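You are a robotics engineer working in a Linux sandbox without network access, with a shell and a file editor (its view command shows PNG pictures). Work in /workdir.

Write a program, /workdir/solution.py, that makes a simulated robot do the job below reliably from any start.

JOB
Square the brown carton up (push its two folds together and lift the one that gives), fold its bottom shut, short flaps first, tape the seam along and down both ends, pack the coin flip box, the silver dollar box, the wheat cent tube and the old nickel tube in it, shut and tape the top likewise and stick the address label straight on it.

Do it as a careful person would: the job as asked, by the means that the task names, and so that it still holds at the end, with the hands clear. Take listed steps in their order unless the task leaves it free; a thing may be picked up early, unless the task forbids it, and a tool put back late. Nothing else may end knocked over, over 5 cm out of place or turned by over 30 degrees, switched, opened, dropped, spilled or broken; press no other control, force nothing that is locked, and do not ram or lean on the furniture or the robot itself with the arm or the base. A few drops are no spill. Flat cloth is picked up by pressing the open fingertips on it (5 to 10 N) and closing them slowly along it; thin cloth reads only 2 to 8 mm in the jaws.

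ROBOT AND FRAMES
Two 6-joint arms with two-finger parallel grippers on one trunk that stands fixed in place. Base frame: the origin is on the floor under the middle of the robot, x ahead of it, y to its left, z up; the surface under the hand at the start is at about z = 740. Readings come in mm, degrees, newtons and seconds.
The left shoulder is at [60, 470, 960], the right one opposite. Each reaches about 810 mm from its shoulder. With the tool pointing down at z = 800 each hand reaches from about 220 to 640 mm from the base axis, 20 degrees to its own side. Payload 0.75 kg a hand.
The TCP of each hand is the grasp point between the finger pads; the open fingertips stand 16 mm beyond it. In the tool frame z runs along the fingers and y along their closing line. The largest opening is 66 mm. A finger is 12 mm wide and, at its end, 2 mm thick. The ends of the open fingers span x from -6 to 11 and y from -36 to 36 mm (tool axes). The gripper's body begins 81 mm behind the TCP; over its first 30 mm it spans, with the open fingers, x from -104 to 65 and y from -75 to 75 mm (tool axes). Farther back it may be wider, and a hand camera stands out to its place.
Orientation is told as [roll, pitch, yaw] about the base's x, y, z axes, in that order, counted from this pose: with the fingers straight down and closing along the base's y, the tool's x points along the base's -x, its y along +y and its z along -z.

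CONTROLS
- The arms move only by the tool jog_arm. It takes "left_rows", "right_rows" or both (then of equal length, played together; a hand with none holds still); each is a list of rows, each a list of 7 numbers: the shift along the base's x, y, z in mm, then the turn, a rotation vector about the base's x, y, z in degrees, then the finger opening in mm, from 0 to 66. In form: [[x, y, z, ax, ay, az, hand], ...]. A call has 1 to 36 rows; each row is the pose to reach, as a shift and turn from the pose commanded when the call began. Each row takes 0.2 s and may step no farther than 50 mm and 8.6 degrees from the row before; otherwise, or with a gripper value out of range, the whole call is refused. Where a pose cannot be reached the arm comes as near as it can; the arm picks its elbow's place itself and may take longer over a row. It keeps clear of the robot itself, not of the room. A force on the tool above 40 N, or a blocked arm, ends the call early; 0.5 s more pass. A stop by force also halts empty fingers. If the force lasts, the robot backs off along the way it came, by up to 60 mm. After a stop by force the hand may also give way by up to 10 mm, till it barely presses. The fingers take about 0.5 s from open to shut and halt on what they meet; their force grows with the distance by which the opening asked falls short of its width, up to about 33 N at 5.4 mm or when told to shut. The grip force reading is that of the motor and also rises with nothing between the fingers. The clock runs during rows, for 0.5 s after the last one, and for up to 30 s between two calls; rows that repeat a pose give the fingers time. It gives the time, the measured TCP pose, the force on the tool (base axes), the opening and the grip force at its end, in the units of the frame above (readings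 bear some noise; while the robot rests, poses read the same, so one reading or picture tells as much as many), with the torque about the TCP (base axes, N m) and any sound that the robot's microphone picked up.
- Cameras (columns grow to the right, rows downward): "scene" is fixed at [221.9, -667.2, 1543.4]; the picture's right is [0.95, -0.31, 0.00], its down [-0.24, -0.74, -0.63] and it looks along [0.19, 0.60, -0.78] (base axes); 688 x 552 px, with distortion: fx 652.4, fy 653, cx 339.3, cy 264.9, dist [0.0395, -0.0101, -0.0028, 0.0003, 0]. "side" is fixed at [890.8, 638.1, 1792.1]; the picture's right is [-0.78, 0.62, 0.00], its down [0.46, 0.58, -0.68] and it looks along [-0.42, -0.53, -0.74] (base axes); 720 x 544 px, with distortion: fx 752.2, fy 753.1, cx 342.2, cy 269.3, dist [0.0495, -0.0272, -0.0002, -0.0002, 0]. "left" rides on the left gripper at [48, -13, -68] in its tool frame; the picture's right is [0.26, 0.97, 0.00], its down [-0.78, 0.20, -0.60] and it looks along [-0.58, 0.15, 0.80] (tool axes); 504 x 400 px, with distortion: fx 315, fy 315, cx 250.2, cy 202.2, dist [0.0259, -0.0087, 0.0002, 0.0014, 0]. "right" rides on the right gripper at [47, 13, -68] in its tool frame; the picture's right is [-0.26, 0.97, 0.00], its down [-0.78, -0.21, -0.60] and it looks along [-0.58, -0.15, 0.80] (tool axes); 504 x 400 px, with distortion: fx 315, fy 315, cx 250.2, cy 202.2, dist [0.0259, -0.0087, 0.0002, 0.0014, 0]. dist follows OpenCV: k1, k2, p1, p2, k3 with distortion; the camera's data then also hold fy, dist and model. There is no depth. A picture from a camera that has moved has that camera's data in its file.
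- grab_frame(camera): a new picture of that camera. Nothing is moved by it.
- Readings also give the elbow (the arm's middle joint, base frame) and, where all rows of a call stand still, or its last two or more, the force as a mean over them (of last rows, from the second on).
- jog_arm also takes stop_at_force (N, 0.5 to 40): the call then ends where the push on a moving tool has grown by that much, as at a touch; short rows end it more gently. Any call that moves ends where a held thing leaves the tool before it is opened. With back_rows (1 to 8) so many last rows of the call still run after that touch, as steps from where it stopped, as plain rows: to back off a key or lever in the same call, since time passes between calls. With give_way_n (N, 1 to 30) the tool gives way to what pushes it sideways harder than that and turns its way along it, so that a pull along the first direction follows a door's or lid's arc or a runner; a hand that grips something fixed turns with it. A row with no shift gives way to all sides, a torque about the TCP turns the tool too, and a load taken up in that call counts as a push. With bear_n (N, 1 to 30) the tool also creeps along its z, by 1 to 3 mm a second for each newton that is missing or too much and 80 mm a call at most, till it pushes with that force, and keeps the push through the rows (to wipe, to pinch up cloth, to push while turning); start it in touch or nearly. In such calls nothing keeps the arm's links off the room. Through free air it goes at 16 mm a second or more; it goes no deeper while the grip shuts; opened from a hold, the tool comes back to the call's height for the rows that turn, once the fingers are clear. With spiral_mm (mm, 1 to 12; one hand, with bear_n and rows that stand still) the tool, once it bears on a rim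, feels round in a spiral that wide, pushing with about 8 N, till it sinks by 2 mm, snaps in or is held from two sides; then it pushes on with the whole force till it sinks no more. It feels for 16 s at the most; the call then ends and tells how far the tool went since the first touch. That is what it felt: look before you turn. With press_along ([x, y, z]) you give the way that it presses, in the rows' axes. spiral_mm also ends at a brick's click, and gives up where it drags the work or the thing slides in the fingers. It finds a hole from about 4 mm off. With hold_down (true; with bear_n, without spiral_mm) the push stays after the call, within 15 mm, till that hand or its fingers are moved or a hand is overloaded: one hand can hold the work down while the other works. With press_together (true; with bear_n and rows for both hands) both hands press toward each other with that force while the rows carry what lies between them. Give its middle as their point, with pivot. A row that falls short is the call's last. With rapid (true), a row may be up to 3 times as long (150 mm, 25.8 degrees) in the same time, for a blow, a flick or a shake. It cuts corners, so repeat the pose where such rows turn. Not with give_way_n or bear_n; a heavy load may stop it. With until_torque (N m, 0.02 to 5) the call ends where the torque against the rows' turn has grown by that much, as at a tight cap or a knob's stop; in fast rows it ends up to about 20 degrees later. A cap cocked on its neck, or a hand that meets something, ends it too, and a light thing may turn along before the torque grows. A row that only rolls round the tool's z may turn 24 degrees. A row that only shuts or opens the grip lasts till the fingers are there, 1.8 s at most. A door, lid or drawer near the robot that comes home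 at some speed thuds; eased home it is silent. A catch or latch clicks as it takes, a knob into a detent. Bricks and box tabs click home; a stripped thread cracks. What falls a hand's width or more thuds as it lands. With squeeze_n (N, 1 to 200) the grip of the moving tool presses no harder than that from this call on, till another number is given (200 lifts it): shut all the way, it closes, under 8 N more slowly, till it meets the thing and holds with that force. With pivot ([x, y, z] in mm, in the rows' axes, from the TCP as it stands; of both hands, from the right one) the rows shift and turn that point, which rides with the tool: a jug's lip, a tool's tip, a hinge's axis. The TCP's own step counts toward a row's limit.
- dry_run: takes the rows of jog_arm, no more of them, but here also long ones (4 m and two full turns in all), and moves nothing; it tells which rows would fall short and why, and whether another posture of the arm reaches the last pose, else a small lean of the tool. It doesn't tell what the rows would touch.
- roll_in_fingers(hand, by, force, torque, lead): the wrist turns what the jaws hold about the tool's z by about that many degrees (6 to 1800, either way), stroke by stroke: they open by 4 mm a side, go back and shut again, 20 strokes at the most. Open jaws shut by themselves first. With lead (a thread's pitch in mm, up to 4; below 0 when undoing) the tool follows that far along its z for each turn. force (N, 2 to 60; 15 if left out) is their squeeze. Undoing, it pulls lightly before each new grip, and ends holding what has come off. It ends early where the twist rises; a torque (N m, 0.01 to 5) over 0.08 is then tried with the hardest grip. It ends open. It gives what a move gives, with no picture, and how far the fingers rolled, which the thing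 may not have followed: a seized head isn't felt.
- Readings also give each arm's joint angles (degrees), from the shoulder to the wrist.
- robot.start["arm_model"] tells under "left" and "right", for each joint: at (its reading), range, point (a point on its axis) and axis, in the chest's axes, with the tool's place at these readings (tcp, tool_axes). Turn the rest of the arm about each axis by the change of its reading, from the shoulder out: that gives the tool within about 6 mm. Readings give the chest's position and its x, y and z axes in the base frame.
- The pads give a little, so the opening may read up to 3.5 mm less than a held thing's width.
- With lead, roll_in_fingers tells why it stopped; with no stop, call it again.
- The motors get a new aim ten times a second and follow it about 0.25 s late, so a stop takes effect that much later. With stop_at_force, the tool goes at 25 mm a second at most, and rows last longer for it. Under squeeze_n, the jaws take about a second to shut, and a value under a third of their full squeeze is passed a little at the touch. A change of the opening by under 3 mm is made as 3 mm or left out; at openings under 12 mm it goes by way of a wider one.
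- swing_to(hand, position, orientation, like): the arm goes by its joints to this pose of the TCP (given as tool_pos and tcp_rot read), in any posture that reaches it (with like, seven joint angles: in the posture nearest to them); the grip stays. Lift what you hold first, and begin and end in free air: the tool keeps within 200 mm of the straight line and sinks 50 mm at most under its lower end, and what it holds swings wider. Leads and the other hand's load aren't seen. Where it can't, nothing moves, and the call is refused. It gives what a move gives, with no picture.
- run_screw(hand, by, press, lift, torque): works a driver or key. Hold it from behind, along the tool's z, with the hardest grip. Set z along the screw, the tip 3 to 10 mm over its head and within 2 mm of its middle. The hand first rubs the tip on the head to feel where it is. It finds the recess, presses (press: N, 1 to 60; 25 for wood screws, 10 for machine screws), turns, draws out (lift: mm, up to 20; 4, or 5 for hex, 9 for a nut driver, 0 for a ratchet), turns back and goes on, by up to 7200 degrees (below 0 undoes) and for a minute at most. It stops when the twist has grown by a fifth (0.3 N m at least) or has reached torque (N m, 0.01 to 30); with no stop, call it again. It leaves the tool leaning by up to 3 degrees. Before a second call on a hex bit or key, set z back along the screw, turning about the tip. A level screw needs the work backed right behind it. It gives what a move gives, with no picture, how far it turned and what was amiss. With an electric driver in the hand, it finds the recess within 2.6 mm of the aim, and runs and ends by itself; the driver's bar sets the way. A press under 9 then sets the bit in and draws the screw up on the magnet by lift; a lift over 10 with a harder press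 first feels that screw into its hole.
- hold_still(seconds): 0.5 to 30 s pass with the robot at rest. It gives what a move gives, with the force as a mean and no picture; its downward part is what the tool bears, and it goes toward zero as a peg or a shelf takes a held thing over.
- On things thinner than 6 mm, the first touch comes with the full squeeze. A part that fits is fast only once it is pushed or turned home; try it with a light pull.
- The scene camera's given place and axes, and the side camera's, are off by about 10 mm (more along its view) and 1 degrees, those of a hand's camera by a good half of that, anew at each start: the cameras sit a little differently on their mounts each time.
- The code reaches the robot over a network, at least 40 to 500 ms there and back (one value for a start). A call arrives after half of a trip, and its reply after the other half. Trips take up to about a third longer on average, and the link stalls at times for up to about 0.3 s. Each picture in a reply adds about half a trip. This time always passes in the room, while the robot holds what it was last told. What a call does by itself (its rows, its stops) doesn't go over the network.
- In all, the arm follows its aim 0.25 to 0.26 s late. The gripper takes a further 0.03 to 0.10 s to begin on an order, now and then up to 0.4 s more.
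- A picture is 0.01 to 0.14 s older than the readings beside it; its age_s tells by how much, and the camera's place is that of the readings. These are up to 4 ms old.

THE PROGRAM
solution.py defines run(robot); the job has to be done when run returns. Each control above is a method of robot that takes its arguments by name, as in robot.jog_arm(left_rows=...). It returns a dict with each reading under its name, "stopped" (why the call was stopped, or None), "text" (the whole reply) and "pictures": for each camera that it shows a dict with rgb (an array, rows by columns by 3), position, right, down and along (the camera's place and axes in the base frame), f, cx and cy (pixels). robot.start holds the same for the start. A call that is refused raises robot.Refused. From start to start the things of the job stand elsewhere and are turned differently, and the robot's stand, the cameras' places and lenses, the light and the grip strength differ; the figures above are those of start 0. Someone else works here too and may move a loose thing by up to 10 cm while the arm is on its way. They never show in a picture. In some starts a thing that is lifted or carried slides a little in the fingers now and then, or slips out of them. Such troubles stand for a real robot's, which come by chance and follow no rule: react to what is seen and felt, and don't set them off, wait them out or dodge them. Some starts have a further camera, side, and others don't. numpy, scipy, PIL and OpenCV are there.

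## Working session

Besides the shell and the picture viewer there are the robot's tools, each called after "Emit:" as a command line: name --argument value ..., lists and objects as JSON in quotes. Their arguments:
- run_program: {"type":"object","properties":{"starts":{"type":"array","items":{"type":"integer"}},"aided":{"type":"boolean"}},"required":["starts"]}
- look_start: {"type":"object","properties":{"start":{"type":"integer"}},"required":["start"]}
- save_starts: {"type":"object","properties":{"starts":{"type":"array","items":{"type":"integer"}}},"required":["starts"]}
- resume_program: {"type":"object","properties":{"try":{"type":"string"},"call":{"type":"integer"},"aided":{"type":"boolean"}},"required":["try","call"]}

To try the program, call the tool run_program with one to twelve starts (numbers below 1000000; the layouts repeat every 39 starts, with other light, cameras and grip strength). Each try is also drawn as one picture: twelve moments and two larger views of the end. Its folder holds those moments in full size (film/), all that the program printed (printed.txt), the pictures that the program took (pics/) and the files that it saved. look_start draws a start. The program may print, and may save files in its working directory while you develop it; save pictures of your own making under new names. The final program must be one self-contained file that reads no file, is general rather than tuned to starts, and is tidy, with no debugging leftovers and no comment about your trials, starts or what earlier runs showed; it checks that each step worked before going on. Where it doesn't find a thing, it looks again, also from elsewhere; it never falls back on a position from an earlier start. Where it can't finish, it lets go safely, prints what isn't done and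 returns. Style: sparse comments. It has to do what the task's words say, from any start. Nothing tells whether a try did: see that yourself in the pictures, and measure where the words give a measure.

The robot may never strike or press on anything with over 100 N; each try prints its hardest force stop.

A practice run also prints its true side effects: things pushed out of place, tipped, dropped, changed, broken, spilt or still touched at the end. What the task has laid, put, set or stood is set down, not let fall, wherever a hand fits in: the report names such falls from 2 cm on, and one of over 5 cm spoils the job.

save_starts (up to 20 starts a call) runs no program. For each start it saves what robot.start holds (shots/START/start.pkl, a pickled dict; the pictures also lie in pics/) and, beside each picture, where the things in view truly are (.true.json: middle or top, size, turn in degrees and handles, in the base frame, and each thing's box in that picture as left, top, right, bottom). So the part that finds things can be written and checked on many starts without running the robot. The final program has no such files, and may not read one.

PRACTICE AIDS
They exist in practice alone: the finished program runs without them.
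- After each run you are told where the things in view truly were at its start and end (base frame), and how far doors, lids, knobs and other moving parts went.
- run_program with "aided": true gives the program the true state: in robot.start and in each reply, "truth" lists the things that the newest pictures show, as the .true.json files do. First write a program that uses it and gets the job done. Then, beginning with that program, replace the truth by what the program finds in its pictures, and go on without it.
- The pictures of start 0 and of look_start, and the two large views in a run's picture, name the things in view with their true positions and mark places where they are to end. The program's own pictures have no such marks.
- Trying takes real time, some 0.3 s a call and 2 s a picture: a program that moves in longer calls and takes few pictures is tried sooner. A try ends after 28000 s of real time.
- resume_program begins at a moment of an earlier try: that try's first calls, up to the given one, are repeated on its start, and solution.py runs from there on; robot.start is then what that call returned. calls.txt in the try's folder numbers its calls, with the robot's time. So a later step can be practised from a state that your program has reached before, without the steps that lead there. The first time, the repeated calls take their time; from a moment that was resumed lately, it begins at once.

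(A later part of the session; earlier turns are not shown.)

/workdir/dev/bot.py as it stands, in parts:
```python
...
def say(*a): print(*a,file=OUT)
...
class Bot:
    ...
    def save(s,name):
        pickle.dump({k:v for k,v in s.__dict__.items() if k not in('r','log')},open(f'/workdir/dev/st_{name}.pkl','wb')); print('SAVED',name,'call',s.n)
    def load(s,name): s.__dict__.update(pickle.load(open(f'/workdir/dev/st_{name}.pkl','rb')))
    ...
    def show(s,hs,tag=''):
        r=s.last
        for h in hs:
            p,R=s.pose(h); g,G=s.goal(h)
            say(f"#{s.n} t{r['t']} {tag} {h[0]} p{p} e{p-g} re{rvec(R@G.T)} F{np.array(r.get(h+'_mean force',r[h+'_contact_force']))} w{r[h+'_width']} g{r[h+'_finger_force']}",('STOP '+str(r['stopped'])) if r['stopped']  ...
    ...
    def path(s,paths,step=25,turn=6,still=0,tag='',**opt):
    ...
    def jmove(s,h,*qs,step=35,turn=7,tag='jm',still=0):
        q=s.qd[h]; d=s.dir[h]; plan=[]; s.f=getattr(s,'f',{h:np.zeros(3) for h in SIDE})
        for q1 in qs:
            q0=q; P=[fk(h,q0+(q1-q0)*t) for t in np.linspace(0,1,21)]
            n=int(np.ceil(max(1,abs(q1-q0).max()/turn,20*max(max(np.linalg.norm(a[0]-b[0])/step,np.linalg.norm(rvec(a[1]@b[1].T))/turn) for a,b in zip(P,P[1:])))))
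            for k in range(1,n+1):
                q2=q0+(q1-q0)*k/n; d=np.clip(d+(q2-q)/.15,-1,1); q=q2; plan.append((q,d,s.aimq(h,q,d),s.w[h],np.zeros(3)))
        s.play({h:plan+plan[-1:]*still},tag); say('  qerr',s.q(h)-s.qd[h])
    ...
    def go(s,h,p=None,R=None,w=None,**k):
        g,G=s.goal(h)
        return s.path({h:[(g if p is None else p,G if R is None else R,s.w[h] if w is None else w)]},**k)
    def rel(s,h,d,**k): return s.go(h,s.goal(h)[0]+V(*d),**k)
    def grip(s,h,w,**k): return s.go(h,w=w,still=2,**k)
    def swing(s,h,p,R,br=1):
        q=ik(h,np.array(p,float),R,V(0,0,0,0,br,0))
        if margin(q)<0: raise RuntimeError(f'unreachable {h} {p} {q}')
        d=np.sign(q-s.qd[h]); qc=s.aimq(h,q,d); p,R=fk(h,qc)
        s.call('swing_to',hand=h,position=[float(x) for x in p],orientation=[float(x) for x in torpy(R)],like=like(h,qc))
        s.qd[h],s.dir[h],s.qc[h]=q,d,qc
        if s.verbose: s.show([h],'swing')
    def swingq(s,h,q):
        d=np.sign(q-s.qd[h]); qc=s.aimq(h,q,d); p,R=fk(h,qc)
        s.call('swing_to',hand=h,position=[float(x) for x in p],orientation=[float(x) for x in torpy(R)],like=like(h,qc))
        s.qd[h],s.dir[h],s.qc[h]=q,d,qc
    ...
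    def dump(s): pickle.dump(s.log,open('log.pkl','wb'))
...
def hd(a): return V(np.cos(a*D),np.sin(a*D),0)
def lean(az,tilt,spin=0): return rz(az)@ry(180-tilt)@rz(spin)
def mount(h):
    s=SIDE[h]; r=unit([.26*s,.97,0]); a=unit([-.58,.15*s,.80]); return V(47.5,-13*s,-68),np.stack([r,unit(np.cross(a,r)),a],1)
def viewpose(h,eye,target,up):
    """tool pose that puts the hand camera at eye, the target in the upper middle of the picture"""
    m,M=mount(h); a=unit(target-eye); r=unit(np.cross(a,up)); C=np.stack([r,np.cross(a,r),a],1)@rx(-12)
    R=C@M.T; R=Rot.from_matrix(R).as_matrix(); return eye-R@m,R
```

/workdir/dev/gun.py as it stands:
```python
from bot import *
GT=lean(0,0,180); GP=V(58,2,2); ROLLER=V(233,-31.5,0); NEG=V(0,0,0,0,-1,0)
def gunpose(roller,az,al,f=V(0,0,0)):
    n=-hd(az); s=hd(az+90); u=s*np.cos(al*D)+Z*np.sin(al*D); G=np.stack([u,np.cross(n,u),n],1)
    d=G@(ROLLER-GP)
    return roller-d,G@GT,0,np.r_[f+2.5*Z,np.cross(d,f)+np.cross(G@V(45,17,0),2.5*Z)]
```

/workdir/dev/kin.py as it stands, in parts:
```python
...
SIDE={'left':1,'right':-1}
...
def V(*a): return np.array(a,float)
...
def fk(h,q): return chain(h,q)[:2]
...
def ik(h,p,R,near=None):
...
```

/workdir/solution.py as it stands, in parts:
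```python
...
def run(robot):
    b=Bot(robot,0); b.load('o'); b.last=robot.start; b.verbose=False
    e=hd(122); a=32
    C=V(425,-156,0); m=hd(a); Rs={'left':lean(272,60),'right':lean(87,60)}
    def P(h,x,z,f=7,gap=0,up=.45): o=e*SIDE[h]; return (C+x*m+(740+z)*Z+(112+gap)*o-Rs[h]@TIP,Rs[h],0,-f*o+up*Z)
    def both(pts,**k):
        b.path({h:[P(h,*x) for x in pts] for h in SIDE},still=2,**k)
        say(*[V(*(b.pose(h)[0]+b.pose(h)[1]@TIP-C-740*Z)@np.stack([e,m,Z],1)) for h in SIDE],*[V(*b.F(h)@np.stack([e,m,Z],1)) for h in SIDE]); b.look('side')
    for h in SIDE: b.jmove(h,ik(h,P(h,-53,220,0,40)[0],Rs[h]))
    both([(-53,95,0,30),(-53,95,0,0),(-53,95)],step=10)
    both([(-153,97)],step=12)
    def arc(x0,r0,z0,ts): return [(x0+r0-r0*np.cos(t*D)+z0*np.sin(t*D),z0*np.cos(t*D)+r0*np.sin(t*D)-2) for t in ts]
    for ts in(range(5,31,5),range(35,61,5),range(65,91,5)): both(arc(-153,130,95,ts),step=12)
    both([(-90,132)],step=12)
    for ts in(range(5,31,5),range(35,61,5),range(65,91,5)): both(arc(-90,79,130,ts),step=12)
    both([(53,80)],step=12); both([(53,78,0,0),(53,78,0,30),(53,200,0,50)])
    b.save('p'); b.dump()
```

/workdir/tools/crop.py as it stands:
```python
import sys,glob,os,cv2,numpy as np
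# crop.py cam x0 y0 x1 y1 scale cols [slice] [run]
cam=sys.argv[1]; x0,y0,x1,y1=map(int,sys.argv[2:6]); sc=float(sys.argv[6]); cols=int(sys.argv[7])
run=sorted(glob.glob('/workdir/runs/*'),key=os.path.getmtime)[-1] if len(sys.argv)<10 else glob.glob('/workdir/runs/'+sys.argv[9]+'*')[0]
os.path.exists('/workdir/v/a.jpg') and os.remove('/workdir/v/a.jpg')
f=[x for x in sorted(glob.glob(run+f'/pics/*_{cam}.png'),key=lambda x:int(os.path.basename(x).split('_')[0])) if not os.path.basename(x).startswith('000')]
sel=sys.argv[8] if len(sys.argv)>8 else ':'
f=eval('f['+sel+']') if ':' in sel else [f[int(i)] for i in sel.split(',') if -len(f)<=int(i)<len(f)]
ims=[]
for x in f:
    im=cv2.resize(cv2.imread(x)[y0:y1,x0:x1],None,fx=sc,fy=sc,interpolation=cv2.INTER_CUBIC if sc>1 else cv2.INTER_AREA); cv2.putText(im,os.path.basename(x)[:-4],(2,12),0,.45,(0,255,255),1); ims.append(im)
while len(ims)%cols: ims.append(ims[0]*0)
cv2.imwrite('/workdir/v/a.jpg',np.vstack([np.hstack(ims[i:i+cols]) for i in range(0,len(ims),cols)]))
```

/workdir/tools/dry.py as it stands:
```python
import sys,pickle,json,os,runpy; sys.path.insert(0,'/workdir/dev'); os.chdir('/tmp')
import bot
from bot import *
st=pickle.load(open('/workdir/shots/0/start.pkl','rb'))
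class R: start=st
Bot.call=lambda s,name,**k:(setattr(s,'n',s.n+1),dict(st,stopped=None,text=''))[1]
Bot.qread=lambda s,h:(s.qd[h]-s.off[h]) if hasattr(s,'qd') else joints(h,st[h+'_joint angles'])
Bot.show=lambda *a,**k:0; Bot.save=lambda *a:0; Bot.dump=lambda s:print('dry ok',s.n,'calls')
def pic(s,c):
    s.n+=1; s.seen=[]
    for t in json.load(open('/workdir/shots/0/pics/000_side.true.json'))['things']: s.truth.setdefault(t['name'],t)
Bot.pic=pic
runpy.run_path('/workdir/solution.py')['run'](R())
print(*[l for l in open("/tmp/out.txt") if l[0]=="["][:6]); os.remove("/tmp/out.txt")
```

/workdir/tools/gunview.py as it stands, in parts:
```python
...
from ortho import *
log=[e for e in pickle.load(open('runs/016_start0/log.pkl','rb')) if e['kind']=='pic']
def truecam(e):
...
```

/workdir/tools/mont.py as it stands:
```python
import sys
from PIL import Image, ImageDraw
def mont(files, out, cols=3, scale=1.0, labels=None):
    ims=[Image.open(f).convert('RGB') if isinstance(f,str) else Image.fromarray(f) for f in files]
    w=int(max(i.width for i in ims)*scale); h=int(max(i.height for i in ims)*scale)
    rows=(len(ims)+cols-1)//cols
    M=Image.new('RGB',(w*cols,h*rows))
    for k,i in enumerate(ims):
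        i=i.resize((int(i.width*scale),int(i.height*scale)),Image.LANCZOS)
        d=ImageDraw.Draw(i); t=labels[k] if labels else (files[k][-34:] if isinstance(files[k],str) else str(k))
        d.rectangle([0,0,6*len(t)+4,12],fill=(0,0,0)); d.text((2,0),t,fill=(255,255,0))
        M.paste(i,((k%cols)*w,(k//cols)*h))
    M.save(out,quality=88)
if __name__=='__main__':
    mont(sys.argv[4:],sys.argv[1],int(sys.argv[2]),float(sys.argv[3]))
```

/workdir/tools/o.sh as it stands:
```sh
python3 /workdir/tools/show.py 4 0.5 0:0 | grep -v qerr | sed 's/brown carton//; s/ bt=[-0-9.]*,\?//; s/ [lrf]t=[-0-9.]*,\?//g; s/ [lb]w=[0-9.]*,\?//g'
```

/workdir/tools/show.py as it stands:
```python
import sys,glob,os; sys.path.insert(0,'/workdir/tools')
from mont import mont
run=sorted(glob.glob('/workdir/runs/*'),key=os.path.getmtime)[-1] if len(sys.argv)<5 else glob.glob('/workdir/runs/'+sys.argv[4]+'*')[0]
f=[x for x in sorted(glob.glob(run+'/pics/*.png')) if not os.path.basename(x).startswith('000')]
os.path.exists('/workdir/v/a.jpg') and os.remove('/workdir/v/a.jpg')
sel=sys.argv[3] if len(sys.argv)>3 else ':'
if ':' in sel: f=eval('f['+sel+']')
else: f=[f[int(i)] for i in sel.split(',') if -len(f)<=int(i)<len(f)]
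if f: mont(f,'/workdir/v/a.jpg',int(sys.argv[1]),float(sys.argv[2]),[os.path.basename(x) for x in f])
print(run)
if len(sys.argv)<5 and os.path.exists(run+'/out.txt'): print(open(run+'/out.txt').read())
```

View /workdir/v/a.jpg

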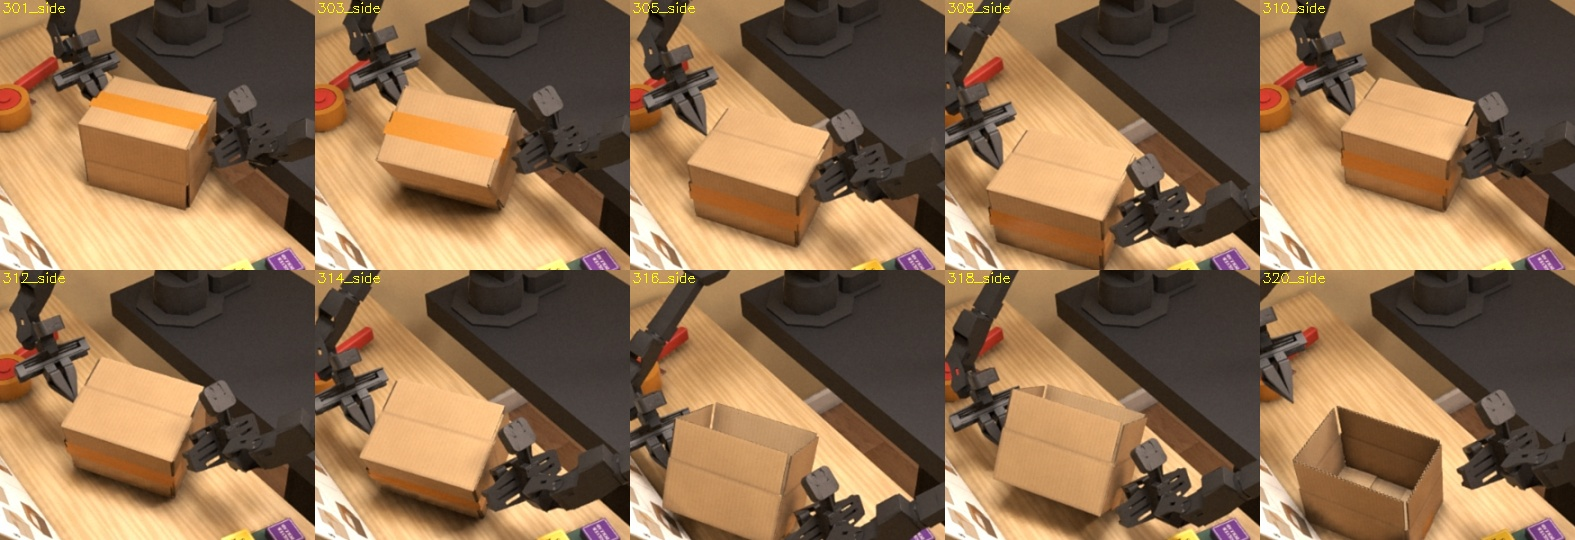

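```bash
cd /workdir; python3 - <<'E'
s=open('solution.py').read()
i=s.index("    for h in SIDE: b.jmove"); s=s[:i].replace('f=7','f=13')+"""    for h in SIDE: b.jmove(h,ik(h,P(h,-35,220,0,40)[0],Rs[h]))
    both([(-35,95,0,30),(-35,95,0,0),(-35,95)],step=10)
    both([(-70,135)],step=8); both([(-90,160)],step=8); both([(-95,170)],step=8)
    def arc(x0,ts): return [(x0+137*np.sin(t*D),137*np.cos(t*D)-3) for t in ts]
    for ts in(range(-5,16,5),range(20,36,5),range(40,56,5)): both(arc(-85,ts),step=10)
    both([(37,72)],step=12); both([(37,72,0,0),(37,72,0,30),(37,200,0,50)])
    b.save('p'); b.dump()
"""
open('solution.py','w').write(s)
E
python3 tools/dry.py | head -1
```

```text
dry ok 258 calls
```

Emit:
resume_program --try "053_start0" --call 237 --aided true

```text
start 0: the program ran to its end; ended at 400 s after 21 calls; force stops 0; side effects: none; picture: runs/055_start0/film.png
truly, at the start (base frame, mm): brown carton middle [442.0, -169.0, 742.0], turned -94.0 degrees; coin flip box middle [390.0, 138.0, 768.0], turned -101.0 degrees; brown carton inside top [400.0, -166.0, 818.0], turned -94.0 degrees; silver dollar box middle [300.0, 156.0, 761.0], turned -101.0 degrees; wheat cent tube middle [376.0, 288.0, 762.0], turned -101.0 degrees; old nickel tube middle [364.0, 229.0, 762.0], turned -101.0 degrees; address label middle [564.0, 96.0, 815.0], turned -111.0 degrees; goods board middle [360.0, 207.0, 744.0], turned -101.0 degrees; brown carton left bottom flap middle [362.0, -129.0, 748.0], turned to 0.0 degrees (shut 90.0, open 0.0); brown carton front bottom flap middle [356.0, -164.0, 742.0], turned to 0.0 degrees (shut 90.0, open 0.0); brown carton left wall middle [444.0, -134.0, 748.0], turned to 2.0 degrees (shut 90.0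, open 0.0); brown carton back bottom flap middle [347.0, -313.0, 751.0], turned to 0.0 degrees (shut 90.0, open 0.0); brown carton back wall middle [433.0, -319.0, 751.0], turned to 178.0 degrees (shut 90.0, open 0.0); label feeder middle [588.0, 87.0, 777.0], turned -111.0 degrees; brown carton left top flap middle [526.0, -139.0, 748.0], turned to 0.0 degrees (shut 90.0, open 0.0); brown carton right bottom flap middle [348.0, -349.0, 744.0], turned to -0.0 degrees (shut 90.0, open 0.0)
truly, at the end (base frame, mm): brown carton middle [366.0, -199.0, 790.0], turned 122.0 degrees; coin flip box middle [390.0, 140.0, 768.0], turned -102.0 degrees; silver dollar box middle [300.0, 156.0, 761.0], turned -101.0 degrees; wheat cent tube middle [376.0, 288.0, 762.0], turned -101.0 degrees; old nickel tube middle [364.0, 229.0, 762.0], turned -101.0 degrees; address label middle [564.0, 96.0, 815.0], turned -111.0 degrees; brown carton left top flap middle [489.0, -250.0, 872.0], turned to 0.0 degrees (shut 90.0, open 0.0); brown carton right top flap middle [370.0, -61.0, 872.0], turned to -0.0 degrees (shut 90.0, open 0.0); brown carton left wall middle [489.0, -250.0, 790.0], turned to 87.4 degrees (shut 90.0, open 0.0); brown carton right wall middle [370.0, -61.0, 790.0], turned to 87.4 degrees (shut 90.0, open 0.0); brown carton back top flap middle [492.0, -113.0, 876.0], turned to 1.1 degrees (shut 90.0, open 0.0); brown carton front top flap middle [365.0, -199.0, 876.0], turned to -0.4 degrees (shut 90.0, open 0.0); carton leaflet middle [716.0, -247.0, 873.0], turned -92.0 degrees; brown carton right bottom flap middle [391.0, -92.0, 748.0], turned to 93.3 degrees (shut 90.0, open 0.0); brown carton left bottom flap middle [467.0, -219.0, 746.0], turned to 90.0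 degrees (shut 90.0, open 0.0); brown carton back wall middle [492.0, -112.0, 790.0], turned to 92.6 degrees (shut 90.0, open 0.0)
truly, parts that move: brown carton left bottom flap turns from 90 (shut) to 0 (open) degrees: 0 at the start, 0 to 90.7 on the way, 90 at the end; brown carton front bottom flap turns from 90 (shut) to 0 (open) degrees: 0 at the start, 0 to 90.3 on the way, 90.3 at the end; brown carton left wall turns from 90 (shut) to 0 (open) degrees: 2 at the start, 2 to 87.4 on the way, 87.4 at the end; brown carton back bottom flap turns from 90 (shut) to 0 (open) degrees: 0 at the start, 0 to 90.2 on the way, 90.1 at the end; brown carton back wall turns from 90 (shut) to 0 (open) degrees: 178 at the start, 92.6 to 178 on the way, 92.6 at the end; brown carton left top flap turns from 90 (shut) to 0 (open) degrees: 0 at the start, 0 to 0 on the way, 0 at the end; brown carton right bottom flap turns from 90 (shut) to 0 (open) degrees: -0 at the start, -0 to 94 on the way, 93.3 at the end; brown carton right wall turns from 90 (shut) to 0 (open) degrees: 87.4 at the start, 87.4 to 87.4 on the way, 87.4 at the end
SAVED p call 258
```

```bash
cd /workdir; sh tools/o.sh | cut -c1-100; python3 tools/crop.py side 130 60 480 360 0.8 5 -9:
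```

```text
/workdir/runs/055_start0
[110.9 -34.3  96.3] [-111.9  -34.4   96.2] [17.9  0.3  1.9] [-13.9   2.7  -3.2]
#242 LOOK [489, -118, 864] y123 t90, bb=90, lb=90, rb=94, rw=87
[112.3 -66.9 133.2] [-110.7  -69.4  135.1] [ 7.6  0.9 -4. ] [-14.6   3.3  -3.3]
#244 LOOK [463, -135, 853] y122 t65, bb=90, lb=90, rb=94, rw=87
[112.3 -89.4 156.3] [-110.4  -89.6  160.2] [12.   0.6 -4.3] [-15.    3.8  -2.9]
#246 LOOK [352, -206, 780] y120 t16, bb=90, lb=90, rb=94, rw=87
[112.3 -92.7 166.6] [-110.8  -95.1  170.4] [11.8  0.3 -4.2] [-14.7   3.9  -3. ]
#248 LOOK [331, -218, 791] y120 t26, bb=90, lb=90, rb=94, rw=87
[111.2 -49.2 132.3] [-111.9  -49.2  132.5] [13.2 -0.1  2.8] [-10.3  -2.5   4.2]
#250 LOOK [336, -214, 775] y120 t45, bb=90, fb=90, lb=90, rb=94, rw=87
[111.1  -5.2 112.3] [-112.    -8.1  109.6] [16.1 -0.9  1.8] [-10.2  -3.6   1.7]
#252 LOOK [342, -207, 786] y119 t70, bb=90, fb=90, lb=90, rb=94, rw=87
[109.9  26.7  80.9] [-113.4   26.2   76.1] [16.1 -1.   4.5] [-10.8  -4.5   1.7]
#254 LOOK [357, -199, 790] y120 t90, bb=90, fb=90, lb=90, rb=94, rw=87
[109.5  30.   78.5] [-114.    38.3   75.9] [15.2 -2.4  4.1] [-10.1  -4.6   4.8]
#256 LOOK [366, -200, 790] y122 t90, bb=90, fb=90, lb=90, rb=94, rw=87
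[162.3  36.7 199.2] [-161.1   37.3  201. ] [-2.2  0.6 -2.6] [-0.   0.5 -3. ]
#258 LOOK [366, -199, 790] y122 t90, lb=90, rb=93, rw=87
```

View /workdir/v/a.jpg

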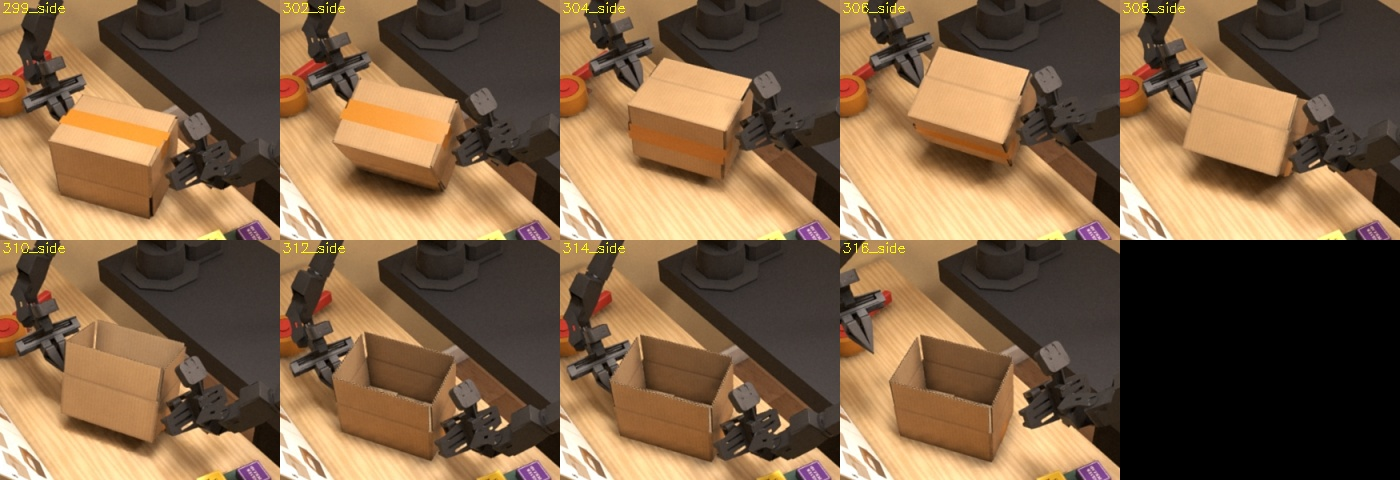

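```bash
cd /workdir; python3 - <<'E'
import json
for t in json.load(open('shots/0/pics/000_side.true.json'))['things']:
    if 'carton ' not in t['name'] or 'inside' in t['name']: print({k:v for k,v in t.items() if k!='box'})
E
cat > solution.py <<'E'
import sys; sys.path.insert(0,'/workdir/dev')
from gun import *
def run(robot):
    b=Bot(robot,0); b.load('p'); b.last=robot.start; b.verbose=False
    e=hd(122); C=V(429,-156,748); m=hd(32); h='left'
    b.jmove('right',ik('right',V(350,-450,1050),lean(0,0)))
    for (p,hh,s,fall) in((V(300,156,774),26,0,105),(V(390,139,788),40,60,70)):
        R=lean(-101,30); p=p-4*Z
        b.rel(h,(0,0,50)); b.go(h,w=66); b.jmove(h,ik(h,p+200*Z,R)); b.path({h:[(p+50*Z,R,66),(p,R,66)]},still=2); b.show([h]); b.grip(h,0); b.show([h]); b.pic(h)
        b.path({h:[(p+10*Z,R,0,Z),(p+280*Z,R,0,Z)]}); b.show([h])
        R=lean(-58,40 if s==0 else 30); q=C+s*e+(hh-4+fall+60)*Z
        b.path({h:[(q+60*Z,R,0,Z),(q,R,0,Z)]},still=2); b.show([h]); b.pic(h); b.pic('side'); b.grip(h,66); b.pic(h)
    b.dump()
E
python3 tools/dry.py | head -1
```

```text
{'name': 'brown carton', 'centre': [442.0, -169.0, 742.0], 'size': [220.0, 96.0, 4.0], 'yaw': -94.0, 'tilt': 0, 'foot_top_z': [740.0, 743.0]}
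{'name': 'coin flip box', 'centre': [390.0, 138.0, 768.0], 'size': [70.0, 54.0, 40.0], 'yaw': -101.0, 'tilt': 0, 'foot_top_z': [748.0, 788.0]}
{'name': 'brown carton inside', 'top': [400.0, -166.0, 818.0], 'size': [208.0, 138.0], 'yaw': -94.0}
{'name': 'silver dollar box', 'centre': [300.0, 156.0, 761.0], 'size': [54.0, 54.0, 26.0], 'yaw': -101.0, 'tilt': 0, 'foot_top_z': [748.0, 774.0]}
{'name': 'wheat cent tube', 'centre': [376.0, 288.0, 762.0], 'size': [28.0, 85.0, 28.0], 'yaw': -101.0, 'tilt': 0, 'foot_top_z': [748.0, 776.0]}
{'name': 'old nickel tube', 'centre': [364.0, 229.0, 762.0], 'size': [28.0, 85.0, 28.0], 'yaw': -101.0, 'tilt': 0, 'foot_top_z': [748.0, 776.0]}
{'name': 'address label', 'centre': [564.0, 96.0, 815.0], 'size': [76.0, 114.0, 0.0], 'yaw': -111.0, 'tilt': 0, 'foot_top_z': [814.0, 816.0]}
{'name': 'goods board', 'centre': [360.0, 207.0, 744.0], 'size': [220.0, 170.0, 8.0], 'yaw': -101.0, 'tilt': 0, 'foot_top_z': [740.0, 748.0]}
{'name': 'label feeder', 'centre': [588.0, 87.0, 777.0], 'size': [120.0, 118.0, 75.0], 'yaw': -111.0, 'tilt': 0, 'foot_top_z': [740.0, 815.0]}Traceback (most recent call last):
  File "/workdir/tools/dry.py", line 13, in <module>
    runpy.run_path('/workdir/solution.py')['run'](R())
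    ~~~~~~~~~~~~~~~~~~~~~~~~~~~~~~~~~~~~~~~~~~~~~^^^^^
  File "/workdir/solution.py", line 12, in run
    b.path({h:[(q+60*Z,R,0,Z),(q,R,0,Z)]},still=2); b.show([h]); b.pic(h); b.pic('side'); b.grip(h,66); b.pic(h)
    ~~~~~~^^^^^^^^^^^^^^^^^^^^^^^^^^^^^^^^^^^^^^^^
  File "/workdir/dev/bot.py", line 57, in path
    if margin(q2)<0: raise RuntimeError(f'unreachable {h} {p} {torpy(R)} {q2}')
                     ^^^^^^^^^^^^^^^^^^^^^^^^^^^^^^^^^^^^^^^^^^^^^^^^^^^^^^^^^^
RuntimeError: unreachable left [ 419.8 -133.7  998.9] [  0.3 -39.3 -61.3] None
```

```bash
cd /workdir; sed -i 's/R=lean(-58,40 if s==0 else 30); q=C+s\*e+(hh-4+fall+60)\*Z/R=lean(-58,50); q=C+s*e+(hh-4+fall+60)*Z/; s/26,0,105/26,20,90/; s/40,60,70/40,50,70/' solution.py; python3 tools/dry.py | head -1
```

```text
dry ok 283 calls
```

Emit:
resume_program --try "055_start0" --call 258 --aided true

```text
start 0: the program crashed; ended at 422 s after 14 calls; force stops 0; side effects: swap dollar was dropped, not set down; picture: runs/056_start0/film.png
truly, at the start (base frame, mm): brown carton middle [442.0, -169.0, 742.0], turned -94.0 degrees; coin flip box middle [390.0, 138.0, 768.0], turned -101.0 degrees; brown carton inside top [400.0, -166.0, 818.0], turned -94.0 degrees; silver dollar box middle [300.0, 156.0, 761.0], turned -101.0 degrees; wheat cent tube middle [376.0, 288.0, 762.0], turned -101.0 degrees; old nickel tube middle [364.0, 229.0, 762.0], turned -101.0 degrees; address label middle [564.0, 96.0, 815.0], turned -111.0 degrees; goods board middle [360.0, 207.0, 744.0], turned -101.0 degrees; brown carton left bottom flap middle [362.0, -129.0, 748.0], turned to 0.0 degrees (shut 90.0, open 0.0); brown carton front bottom flap middle [356.0, -164.0, 742.0], turned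 to 0.0 degrees (shut 90.0, open 0.0); brown carton left wall middle [444.0, -134.0, 748.0], turned to 2.0 degrees (shut 90.0, open 0.0); brown carton back bottom flap middle [347.0, -313.0, 751.0], turned to 0.0 degrees (shut 90.0, open 0.0); brown carton back wall middle [433.0, -319.0, 751.0], turned to 178.0 degrees (shut 90.0, open 0.0); label feeder middle [588.0, 87.0, 777.0], turned -111.0 degrees; brown carton left top flap middle [526.0, -139.0, 748.0], turned to 0.0 degrees (shut 90.0, open 0.0); brown carton right bottom flap middle [348.0, -349.0, 744.0], turned to -0.0 degrees (shut 90.0, open 0.0)
truly, at the end (base frame, mm): brown carton middle [365.0, -197.0, 790.0], turned 122.0 degrees; coin flip box middle [390.0, 140.0, 768.0], turned -102.0 degrees; silver dollar box middle [422.0, -146.0, 759.0], turned -55.0 degrees; wheat cent tube middle [376.0, 288.0, 762.0], turned -101.0 degrees; old nickel tube middle [364.0, 229.0, 762.0], turned -101.0 degrees; address label middle [564.0, 96.0, 815.0], turned -111.0 degrees; brown carton back top flap middle [492.0, -111.0, 876.0], turned to 1.1 degrees (shut 90.0, open 0.0); brown carton front top flap middle [365.0, -197.0, 876.0], turned to -0.3 degrees (shut 90.0, open 0.0); brown carton right top flap middle [369.0, -59.0, 872.0], turned to -0.0 degrees (shut 90.0, open 0.0); brown carton left top flap middle [488.0, -249.0, 872.0], turned to 0.0 degrees (shut 90.0, open 0.0); brown carton back wall middle [492.0, -111.0, 790.0], turned to 92.3 degrees (shut 90.0, open 0.0); brown carton right wall middle [370.0, -59.0, 790.0], turned to 87.7 degrees (shut 90.0, open 0.0); brown carton right bottom flap middle [391.0, -91.0, 746.0], turned to 90.0 degrees (shut 90.0, open 0.0); brown carton back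 bottom flap middle [460.0, -131.0, 742.0], turned to 90.1 degrees (shut 90.0, open 0.0); brown carton front bottom flap middle [397.0, -177.0, 742.0], turned to 90.3 degrees (shut 90.0, open 0.0); brown carton left wall middle [488.0, -249.0, 790.0], turned to 87.7 degrees (shut 90.0, open 0.0)
truly, parts that move: brown carton left bottom flap turns from 90 (shut) to 0 (open) degrees: 0 at the start, 0 to 90.7 on the way, 90 at the end; brown carton front bottom flap turns from 90 (shut) to 0 (open) degrees: 0 at the start, 0 to 90.3 on the way, 90.3 at the end; brown carton left wall turns from 90 (shut) to 0 (open) degrees: 2 at the start, 2 to 87.7 on the way, 87.7 at the end; brown carton back bottom flap turns from 90 (shut) to 0 (open) degrees: 0 at the start, 0 to 90.2 on the way, 90.1 at the end; brown carton back wall turns from 90 (shut) to 0 (open) degrees: 178 at the start, 92.3 to 178 on the way, 92.3 at the end; brown carton left top flap turns from 90 (shut) to 0 (open) degrees: 0 at the start, 0 to 0 on the way, 0 at the end; brown carton right bottom flap turns from 90 (shut) to 0 (open) degrees: -0 at the start, -0 to 94 on the way, 90 at the end; brown carton right wall turns from 90 (shut) to 0 (open) degrees: 87.4 at the start, 87.4 to 87.7 on the way, 87.7 at the end
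Traceback (most recent call last):
  File "solution.py", line 9, in run
    b.rel(h,(0,0,50)); b.go(h,w=66); b.jmove(h,ik(h,p+200*Z,R)); b.path({h:[(p+50*Z,R,66),(p,R,66)]},still=2); b.show([h]); b.grip(h,0); b.show([h]); b.pic(h)
    ~~~~~^^^^^^^^^^^^
  File "/workdir/dev/bot.py", line 88, in rel
    def rel(s,h,d,**k): return s.go(h,s.goal(h)[0]+V(*d),**k)
                               ~~~~^^^^^^^^^^^^^^^^^^^^^^^^^^
  File "/workdir/dev/bot.py", line 87, in go
    return s.path({h:[(g if p is None else p,G if R is None else R,s.w[h] if w is None else w)]},**k)
           ~~~~~~^^^^^^^^^^^^^^^^^^^^^^^^^^^^^^^^^^^^^^^^^^^^^^^^^^^^^^^^^^^^^^^^^^^^^^^^^^^^^^^^^^^^
  File "/workdir/dev/bot.py", line 59, in path
    return s.play(plan,tag,**opt)
           ~~~~~~^^^^^^^^^^^^^^^^
  File "/workdir/dev/bot.py", line 76, in play
    r=s.call('jog_arm',**k,**opt)
  File "/workdir/dev/bot.py", line 27, in call
    s.n+=1; r=getattr(s.r,name)(**k)
              ~~~~~~~~~~~~~~~~~^^^^^
Refused: row 1 steps farther than a row can; nothing moved
```

```bash
cd /workdir; sh tools/o.sh | cut -c1-140; python3 tools/show.py 4 0.5 -8: >/dev/null
```

```text
/workdir/runs/056_start0
#263 t411.1  l p[298.4 156.7 769.9] e[-1.6  0.7 -0.1] re[ 0.1  0.1 -0.4] F[-0.2  0.6  1.6] w66.0 g0.1 
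#264 t412.5  l p[299.8 156.5 770. ] e[-0.2  0.5 -0. ] re[ 0.   0.  -0.1] F[-0.6  0.4  3.9] w53.0 g32.4 
#266 t415.7  l p[ 301.   155.6 1048.6] e[ 1.  -0.4 -1.4] re[0.  0.3 0.2] F[ 0.2 -0.4 -3.9] w53.0 g33.3 
#267 t420.1  l p[ 418.7 -138.1  921.2] e[0.3 1.  1.2] re[-0.1 -0.1  0.3] F[ 0.5 -0.7  1.1] w53.0 g32.9 
```

View /workdir/v/a.jpg

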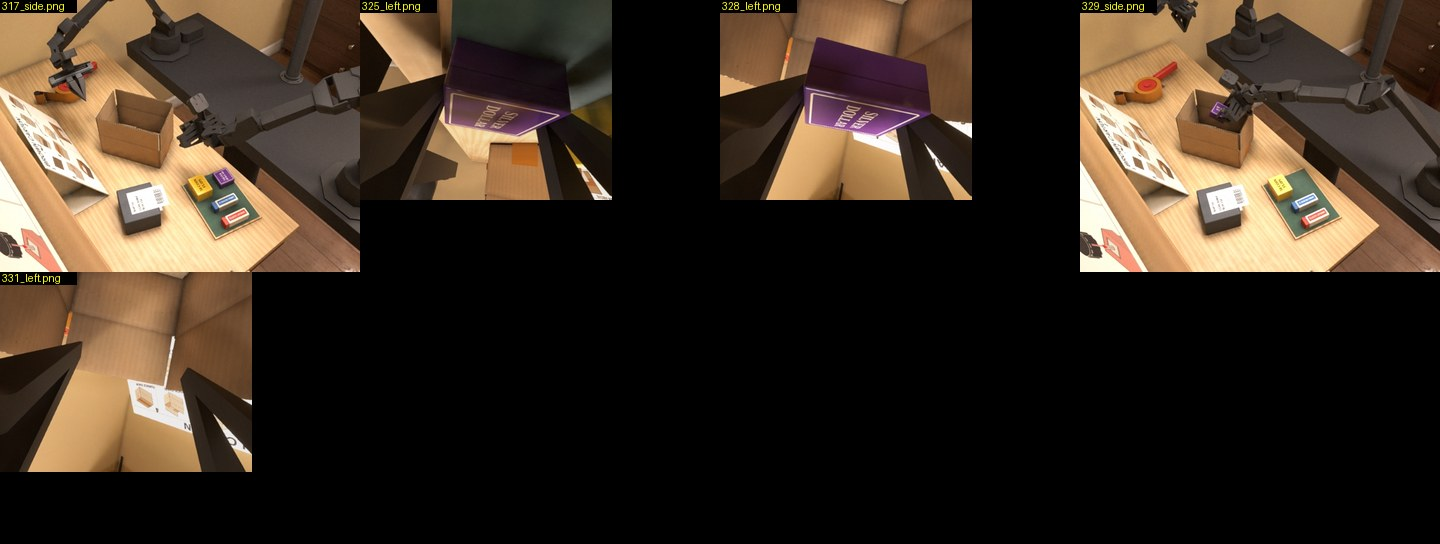

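```bash
cd /workdir; cat > solution.py <<'E'
import sys; sys.path.insert(0,'/workdir/dev')
from bot import *
def run(robot):
    b=Bot(robot,0); b.verbose=False
    P=V(400,-170,930)
    b.swing('right',P,lean(90,0)); b.swing('left',*viewpose('left',V(400,170,1050),P+110*Z,Z*1.))
    for sp in(0,45,90,180):
        b.go('right',P,lean(90,0,sp-180*(sp>100)*2),w=66 if sp<100 else 30,still=2); b.pic('left')
    b.dump()
E
python3 tools/dry.py | tail -1
```

```text
(no output)
```

Emit:
run_program --starts '[0]'

```text
start 0: the program crashed; ended at 2 s after 2 calls; force stops 0; side effects: none; picture: runs/057_start0/film.png
truly, at the start (base frame, mm): brown carton middle [442.0, -169.0, 742.0], turned -94.0 degrees; coin flip box middle [390.0, 138.0, 768.0], turned -101.0 degrees; brown carton inside top [400.0, -166.0, 818.0], turned -94.0 degrees; silver dollar box middle [300.0, 156.0, 761.0], turned -101.0 degrees; wheat cent tube middle [376.0, 288.0, 762.0], turned -101.0 degrees; old nickel tube middle [364.0, 229.0, 762.0], turned -101.0 degrees; address label middle [564.0, 96.0, 815.0], turned -111.0 degrees; goods board middle [360.0, 207.0, 744.0], turned -101.0 degrees; brown carton left bottom flap middle [362.0, -129.0, 748.0], turned to 0.0 degrees (shut 90.0, open 0.0); brown carton front bottom flap middle [356.0, -164.0, 742.0], turned to 0.0 degrees (shut 90.0, open 0.0); brown carton left wall middle [444.0, -134.0, 748.0], turned to 2.0 degrees (shut 90.0, open 0.0); brown carton back bottom flap middle [347.0, -313.0, 751.0], turned to 0.0 degrees (shut 90.0, open 0.0); brown carton back wall middle [433.0, -319.0, 751.0], turned to 178.0 degrees (shut 90.0, open 0.0); label feeder middle [588.0, 87.0, 777.0], turned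 -111.0 degrees; brown carton left top flap middle [526.0, -139.0, 748.0], turned to 0.0 degrees (shut 90.0, open 0.0); brown carton right bottom flap middle [348.0, -349.0, 744.0], turned to -0.0 degrees (shut 90.0, open 0.0)
truly, at the end (base frame, mm): brown carton middle [442.0, -169.0, 742.0], turned -94.0 degrees; coin flip box middle [390.0, 138.0, 768.0], turned -101.0 degrees; brown carton inside top [400.0, -166.0, 818.0], turned -94.0 degrees; silver dollar box middle [300.0, 156.0, 761.0], turned -101.0 degrees; wheat cent tube middle [376.0, 288.0, 762.0], turned -101.0 degrees; old nickel tube middle [364.0, 229.0, 762.0], turned -101.0 degrees; address label middle [564.0, 96.0, 815.0], turned -111.0 degrees; brown carton left bottom flap middle [362.0, -129.0, 748.0], turned to 0.0 degrees (shut 90.0, open 0.0); brown carton left wall middle [444.0, -134.0, 748.0], turned to 2.0 degrees (shut 90.0, open 0.0); brown carton front bottom flap middle [356.0, -164.0, 742.0], turned to 0.0 degrees (shut 90.0, open 0.0); brown carton left top flap middle [526.0, -139.0, 748.0], turned to 0.0 degrees (shut 90.0, open 0.0); brown carton front top flap middle [528.0, -174.0, 742.0], turned to 0.0 degrees (shut 90.0, open 0.0); brown carton back wall middle [433.0, -319.0, 751.0], turned to 178.0 degrees (shut 90.0, open 0.0); brown carton back bottom flap middle [347.0, -313.0, 751.0], turned to 0.0 degrees (shut 90.0, open 0.0); brown carton right bottom flap middle [348.0, -349.0, 744.0], turned to -0.0 degrees (shut 90.0, open 0.0); brown carton right wall middle [431.0, -354.0, 744.0], turned to 2.0 degrees (shut 90.0, open 0.0)
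truly, parts that move: brown carton left bottom flap turns from 90 (shut) to 0 (open) degrees: 0 at the start, 0 to 0 on the way, 0 at the end; brown carton front bottom flap turns from 90 (shut) to 0 (open) degrees: 0 at the start, 0 to 0 on the way, 0 at the end; brown carton left wall turns from 90 (shut) to 0 (open) degrees: 2 at the start, 2 to 2 on the way, 2 at the end; brown carton back bottom flap turns from 90 (shut) to 0 (open) degrees: 0 at the start, 0 to 0 on the way, 0 at the end; brown carton back wall turns from 90 (shut) to 0 (open) degrees: 178 at the start, 178 to 178 on the way, 178 at the end; brown carton left top flap turns from 90 (shut) to 0 (open) degrees: 0 at the start, 0 to 0 on the way, 0 at the end; brown carton right bottom flap turns from 90 (shut) to 0 (open) degrees: -0 at the start, -0 to -0 on the way, -0 at the end; brown carton front top flap turns from 90 (shut) to 0 (open) degrees: 0 at the start, 0 to 0 on the way, 0 at the end
Traceback (most recent call last):
  File "solution.py", line 6, in run
    b.swing('right',P,lean(90,0)); b.swing('left',*viewpose('left',V(400,170,1050),P+110*Z,Z*1.))
                                   ~~~~~~~^^^^^^^^^^^^^^^^^^^^^^^^^^^^^^^^^^^^^^^^^^^^^^^^^^^^^^^
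  File "/workdir/dev/bot.py", line 94, in swing
    s.call('swing_to',hand=h,position=[float(x) for x in p],orientation=[float(x) for x in torpy(R)],like=like(h,qc))
    ~~~~~~^^^^^^^^^^^^^^^^^^^^^^^^^^^^^^^^^^^^^^^^^^^^^^^^^^^^^^^^^^^^^^^^^^^^^^^^^^^^^^^^^^^^^^^^^^^^^^^^^^^^^^^^^^^
  File "/workdir/dev/bot.py", line 27, in call
    s.n+=1; r=getattr(s.r,name)(**k)
              ~~~~~~~~~~~~~~~~~^^^^^
Refused: it found no way there; nothing moved
```

```bash
cd /workdir; cat > tools/hand.py <<'E'
import sys,os,glob,pickle,cv2; sys.path.insert(0,'/workdir/dev'); os.chdir('/tmp')
from bot import *
L=[l for l in pickle.load(open(glob.glob('/workdir/runs/057*')[0]+'/log.pkl','rb')) if l['kind']=='pic']
ims=[]
for l in L:
    p=l['pic']; Pl,Rl=fk('left',l['q']['left']); m,M=mount('left'); c=Pl+Rl@m; C=Rl@M
    P,R=fk('right',l['q']['right'])
    # rectify onto the plane through the tool axis that faces the camera
    y=np.argmin(abs(R[:,:2].T@(c-P))); s=2.4
    u,v=np.meshgrid(np.arange(-130,130,1/s),np.arange(-230,30,1/s))
    X=(P+u[...,None]*R[:,y]+v[...,None]*R[:,2]-c)@C
    im=cv2.remap(p['rgb'][...,::-1],(X[...,0]/X[...,2]*p['f']+p['cx']).astype('f'),(X[...,1]/X[...,2]*p['f']+p['cy']).astype('f'),cv2.INTER_CUBIC)
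    im=(255*(im/255.)**.6).astype('u1')
    for a in range(-100,101,25): cv2.line(im,(int((a+130)*s),0),(int((a+130)*s),999),(0,200,0) if a%50==0 else (0,110,0)); cv2.putText(im,'xy'[y]+str(a),(int((a+130)*s),12),0,.4,(0,0,255))
    for a in range(-200,1,25): cv2.line(im,(0,int((a+230)*s)),(999,int((a+230)*s)),(0,200,0) if a%50==0 else (0,110,0)); cv2.putText(im,str(a),(0,int((a+230)*s)),0,.4,(0,0,255))
    ims.append(im); print(R.T@(c-P))
cv2.imwrite('/workdir/v/a.jpg',np.hstack([ims[0],ims[2]]))
E
python3 tools/hand.py
```

```text
Traceback (most recent call last):
  File "/workdir/tools/hand.py", line 3, in <module>
    L=[l for l in pickle.load(open(glob.glob('/workdir/runs/057*')[0]+'/log.pkl','rb')) if l['kind']=='pic']
                              ~~~~^^^^^^^^^^^^^^^^^^^^^^^^^^^^^^^^^^^^^^^^^^^^^^^^^^^^
FileNotFoundError: [Errno 2] No such file or directory: '/workdir/runs/057_start0/log.pkl'
```

View /workdir/v/a.jpg

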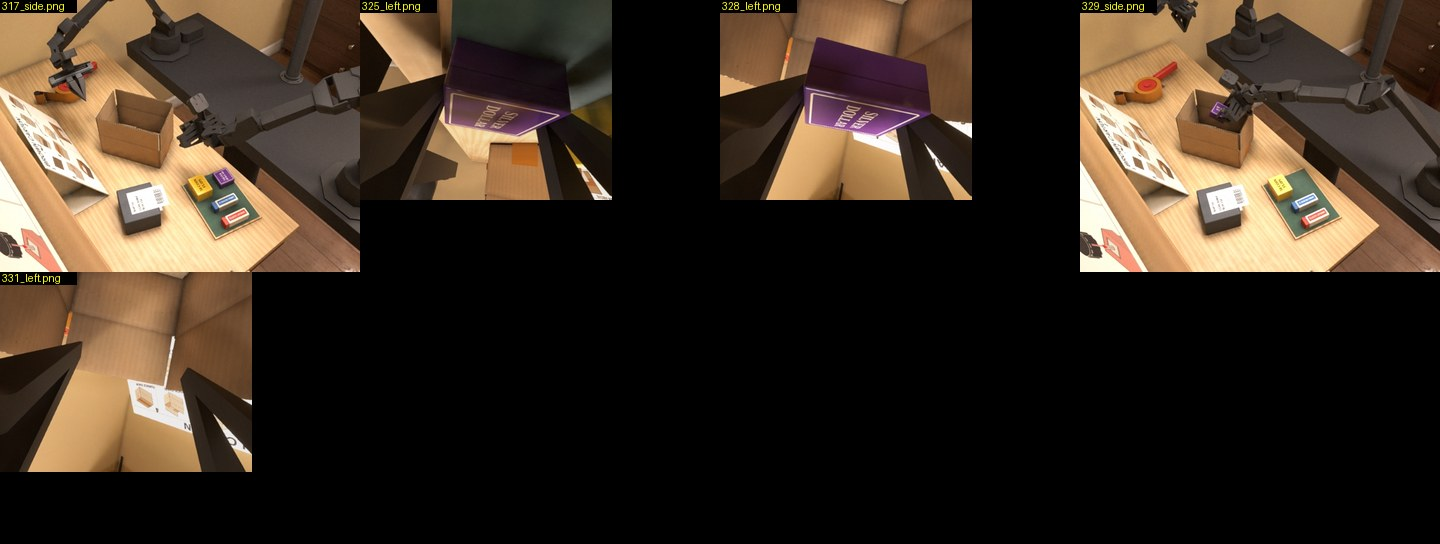

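```bash
cd /workdir; cat > solution.py <<'E'
import sys; sys.path.insert(0,'/workdir/dev')
from bot import *
def run(robot):
    b=Bot(robot,0); b.verbose=False
    P=V(400,-170,930)
    for h in SIDE: b.swingq(h,b.qd[h]+V(2,-2,0,0,0,0))
    b.jmove('right',ik('right',P,lean(60,0))); b.go('right',P,lean(90,0))
    p,R=viewpose('left',V(400,130,1000),P+110*Z,-Z*1.); q=ik('left',p,R,V(0,0,0,0,-1,0)); say(q)
    b.jmove('left',V(-40,0,110,0,15,0)); b.swingq('left',V(-40,0,110,0,-15,0)); b.jmove('left',q)
    for sp in(0,-90,-180):
        b.go('right',P,lean(90,0,sp/1.001),w=66 if sp>-100 else 30,still=2); b.pic('left')
    b.dump()
E
python3 tools/dry.py | tail -2; sed -i 's/057/058/; s/ims\[2\]/ims[1]/' tools/hand.py
```

```text
Traceback (most recent call last):
  File "/workdir/tools/dry.py", line 13, in <module>
    runpy.run_path('/workdir/solution.py')['run'](R())
    ~~~~~~~~~~~~~~~~~~~~~~~~~~~~~~~~~~~~~~~~~~~~~^^^^^
  File "/workdir/solution.py", line 11, in run
    b.go('right',P,lean(90,0,sp/1.001),w=66 if sp>-100 else 30,still=2); b.pic('left')
    ~~~~^^^^^^^^^^^^^^^^^^^^^^^^^^^^^^^^^^^^^^^^^^^^^^^^^^^^^^^^^^^^^^^
  File "/workdir/dev/bot.py", line 87, in go
    return s.path({h:[(g if p is None else p,G if R is None else R,s.w[h] if w is None else w)]},**k)
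           ~~~~~~^^^^^^^^^^^^^^^^^^^^^^^^^^^^^^^^^^^^^^^^^^^^^^^^^^^^^^^^^^^^^^^^^^^^^^^^^^^^^^^^^^^^
  File "/workdir/dev/bot.py", line 57, in path
    if margin(q2)<0: raise RuntimeError(f'unreachable {h} {p} {torpy(R)} {q2}')
                     ^^^^^^^^^^^^^^^^^^^^^^^^^^^^^^^^^^^^^^^^^^^^^^^^^^^^^^^^^^
RuntimeError: unreachable right [ 400. -170.  930.] [   0.     0.  -138.1] [ 41.4  21.6  85.2   0.   73.2 179.6]
```

```bash
cd /workdir; sed -i 's/for sp in(0,-90,-180)/for sp in(0,90,180)/; s/w=66 if sp>-100/w=66 if sp<100/' solution.py; python3 tools/dry.py | tail -2
```

```text
 [-33.9  17.2 101.3  90.4 -52.3 -52.1]
```

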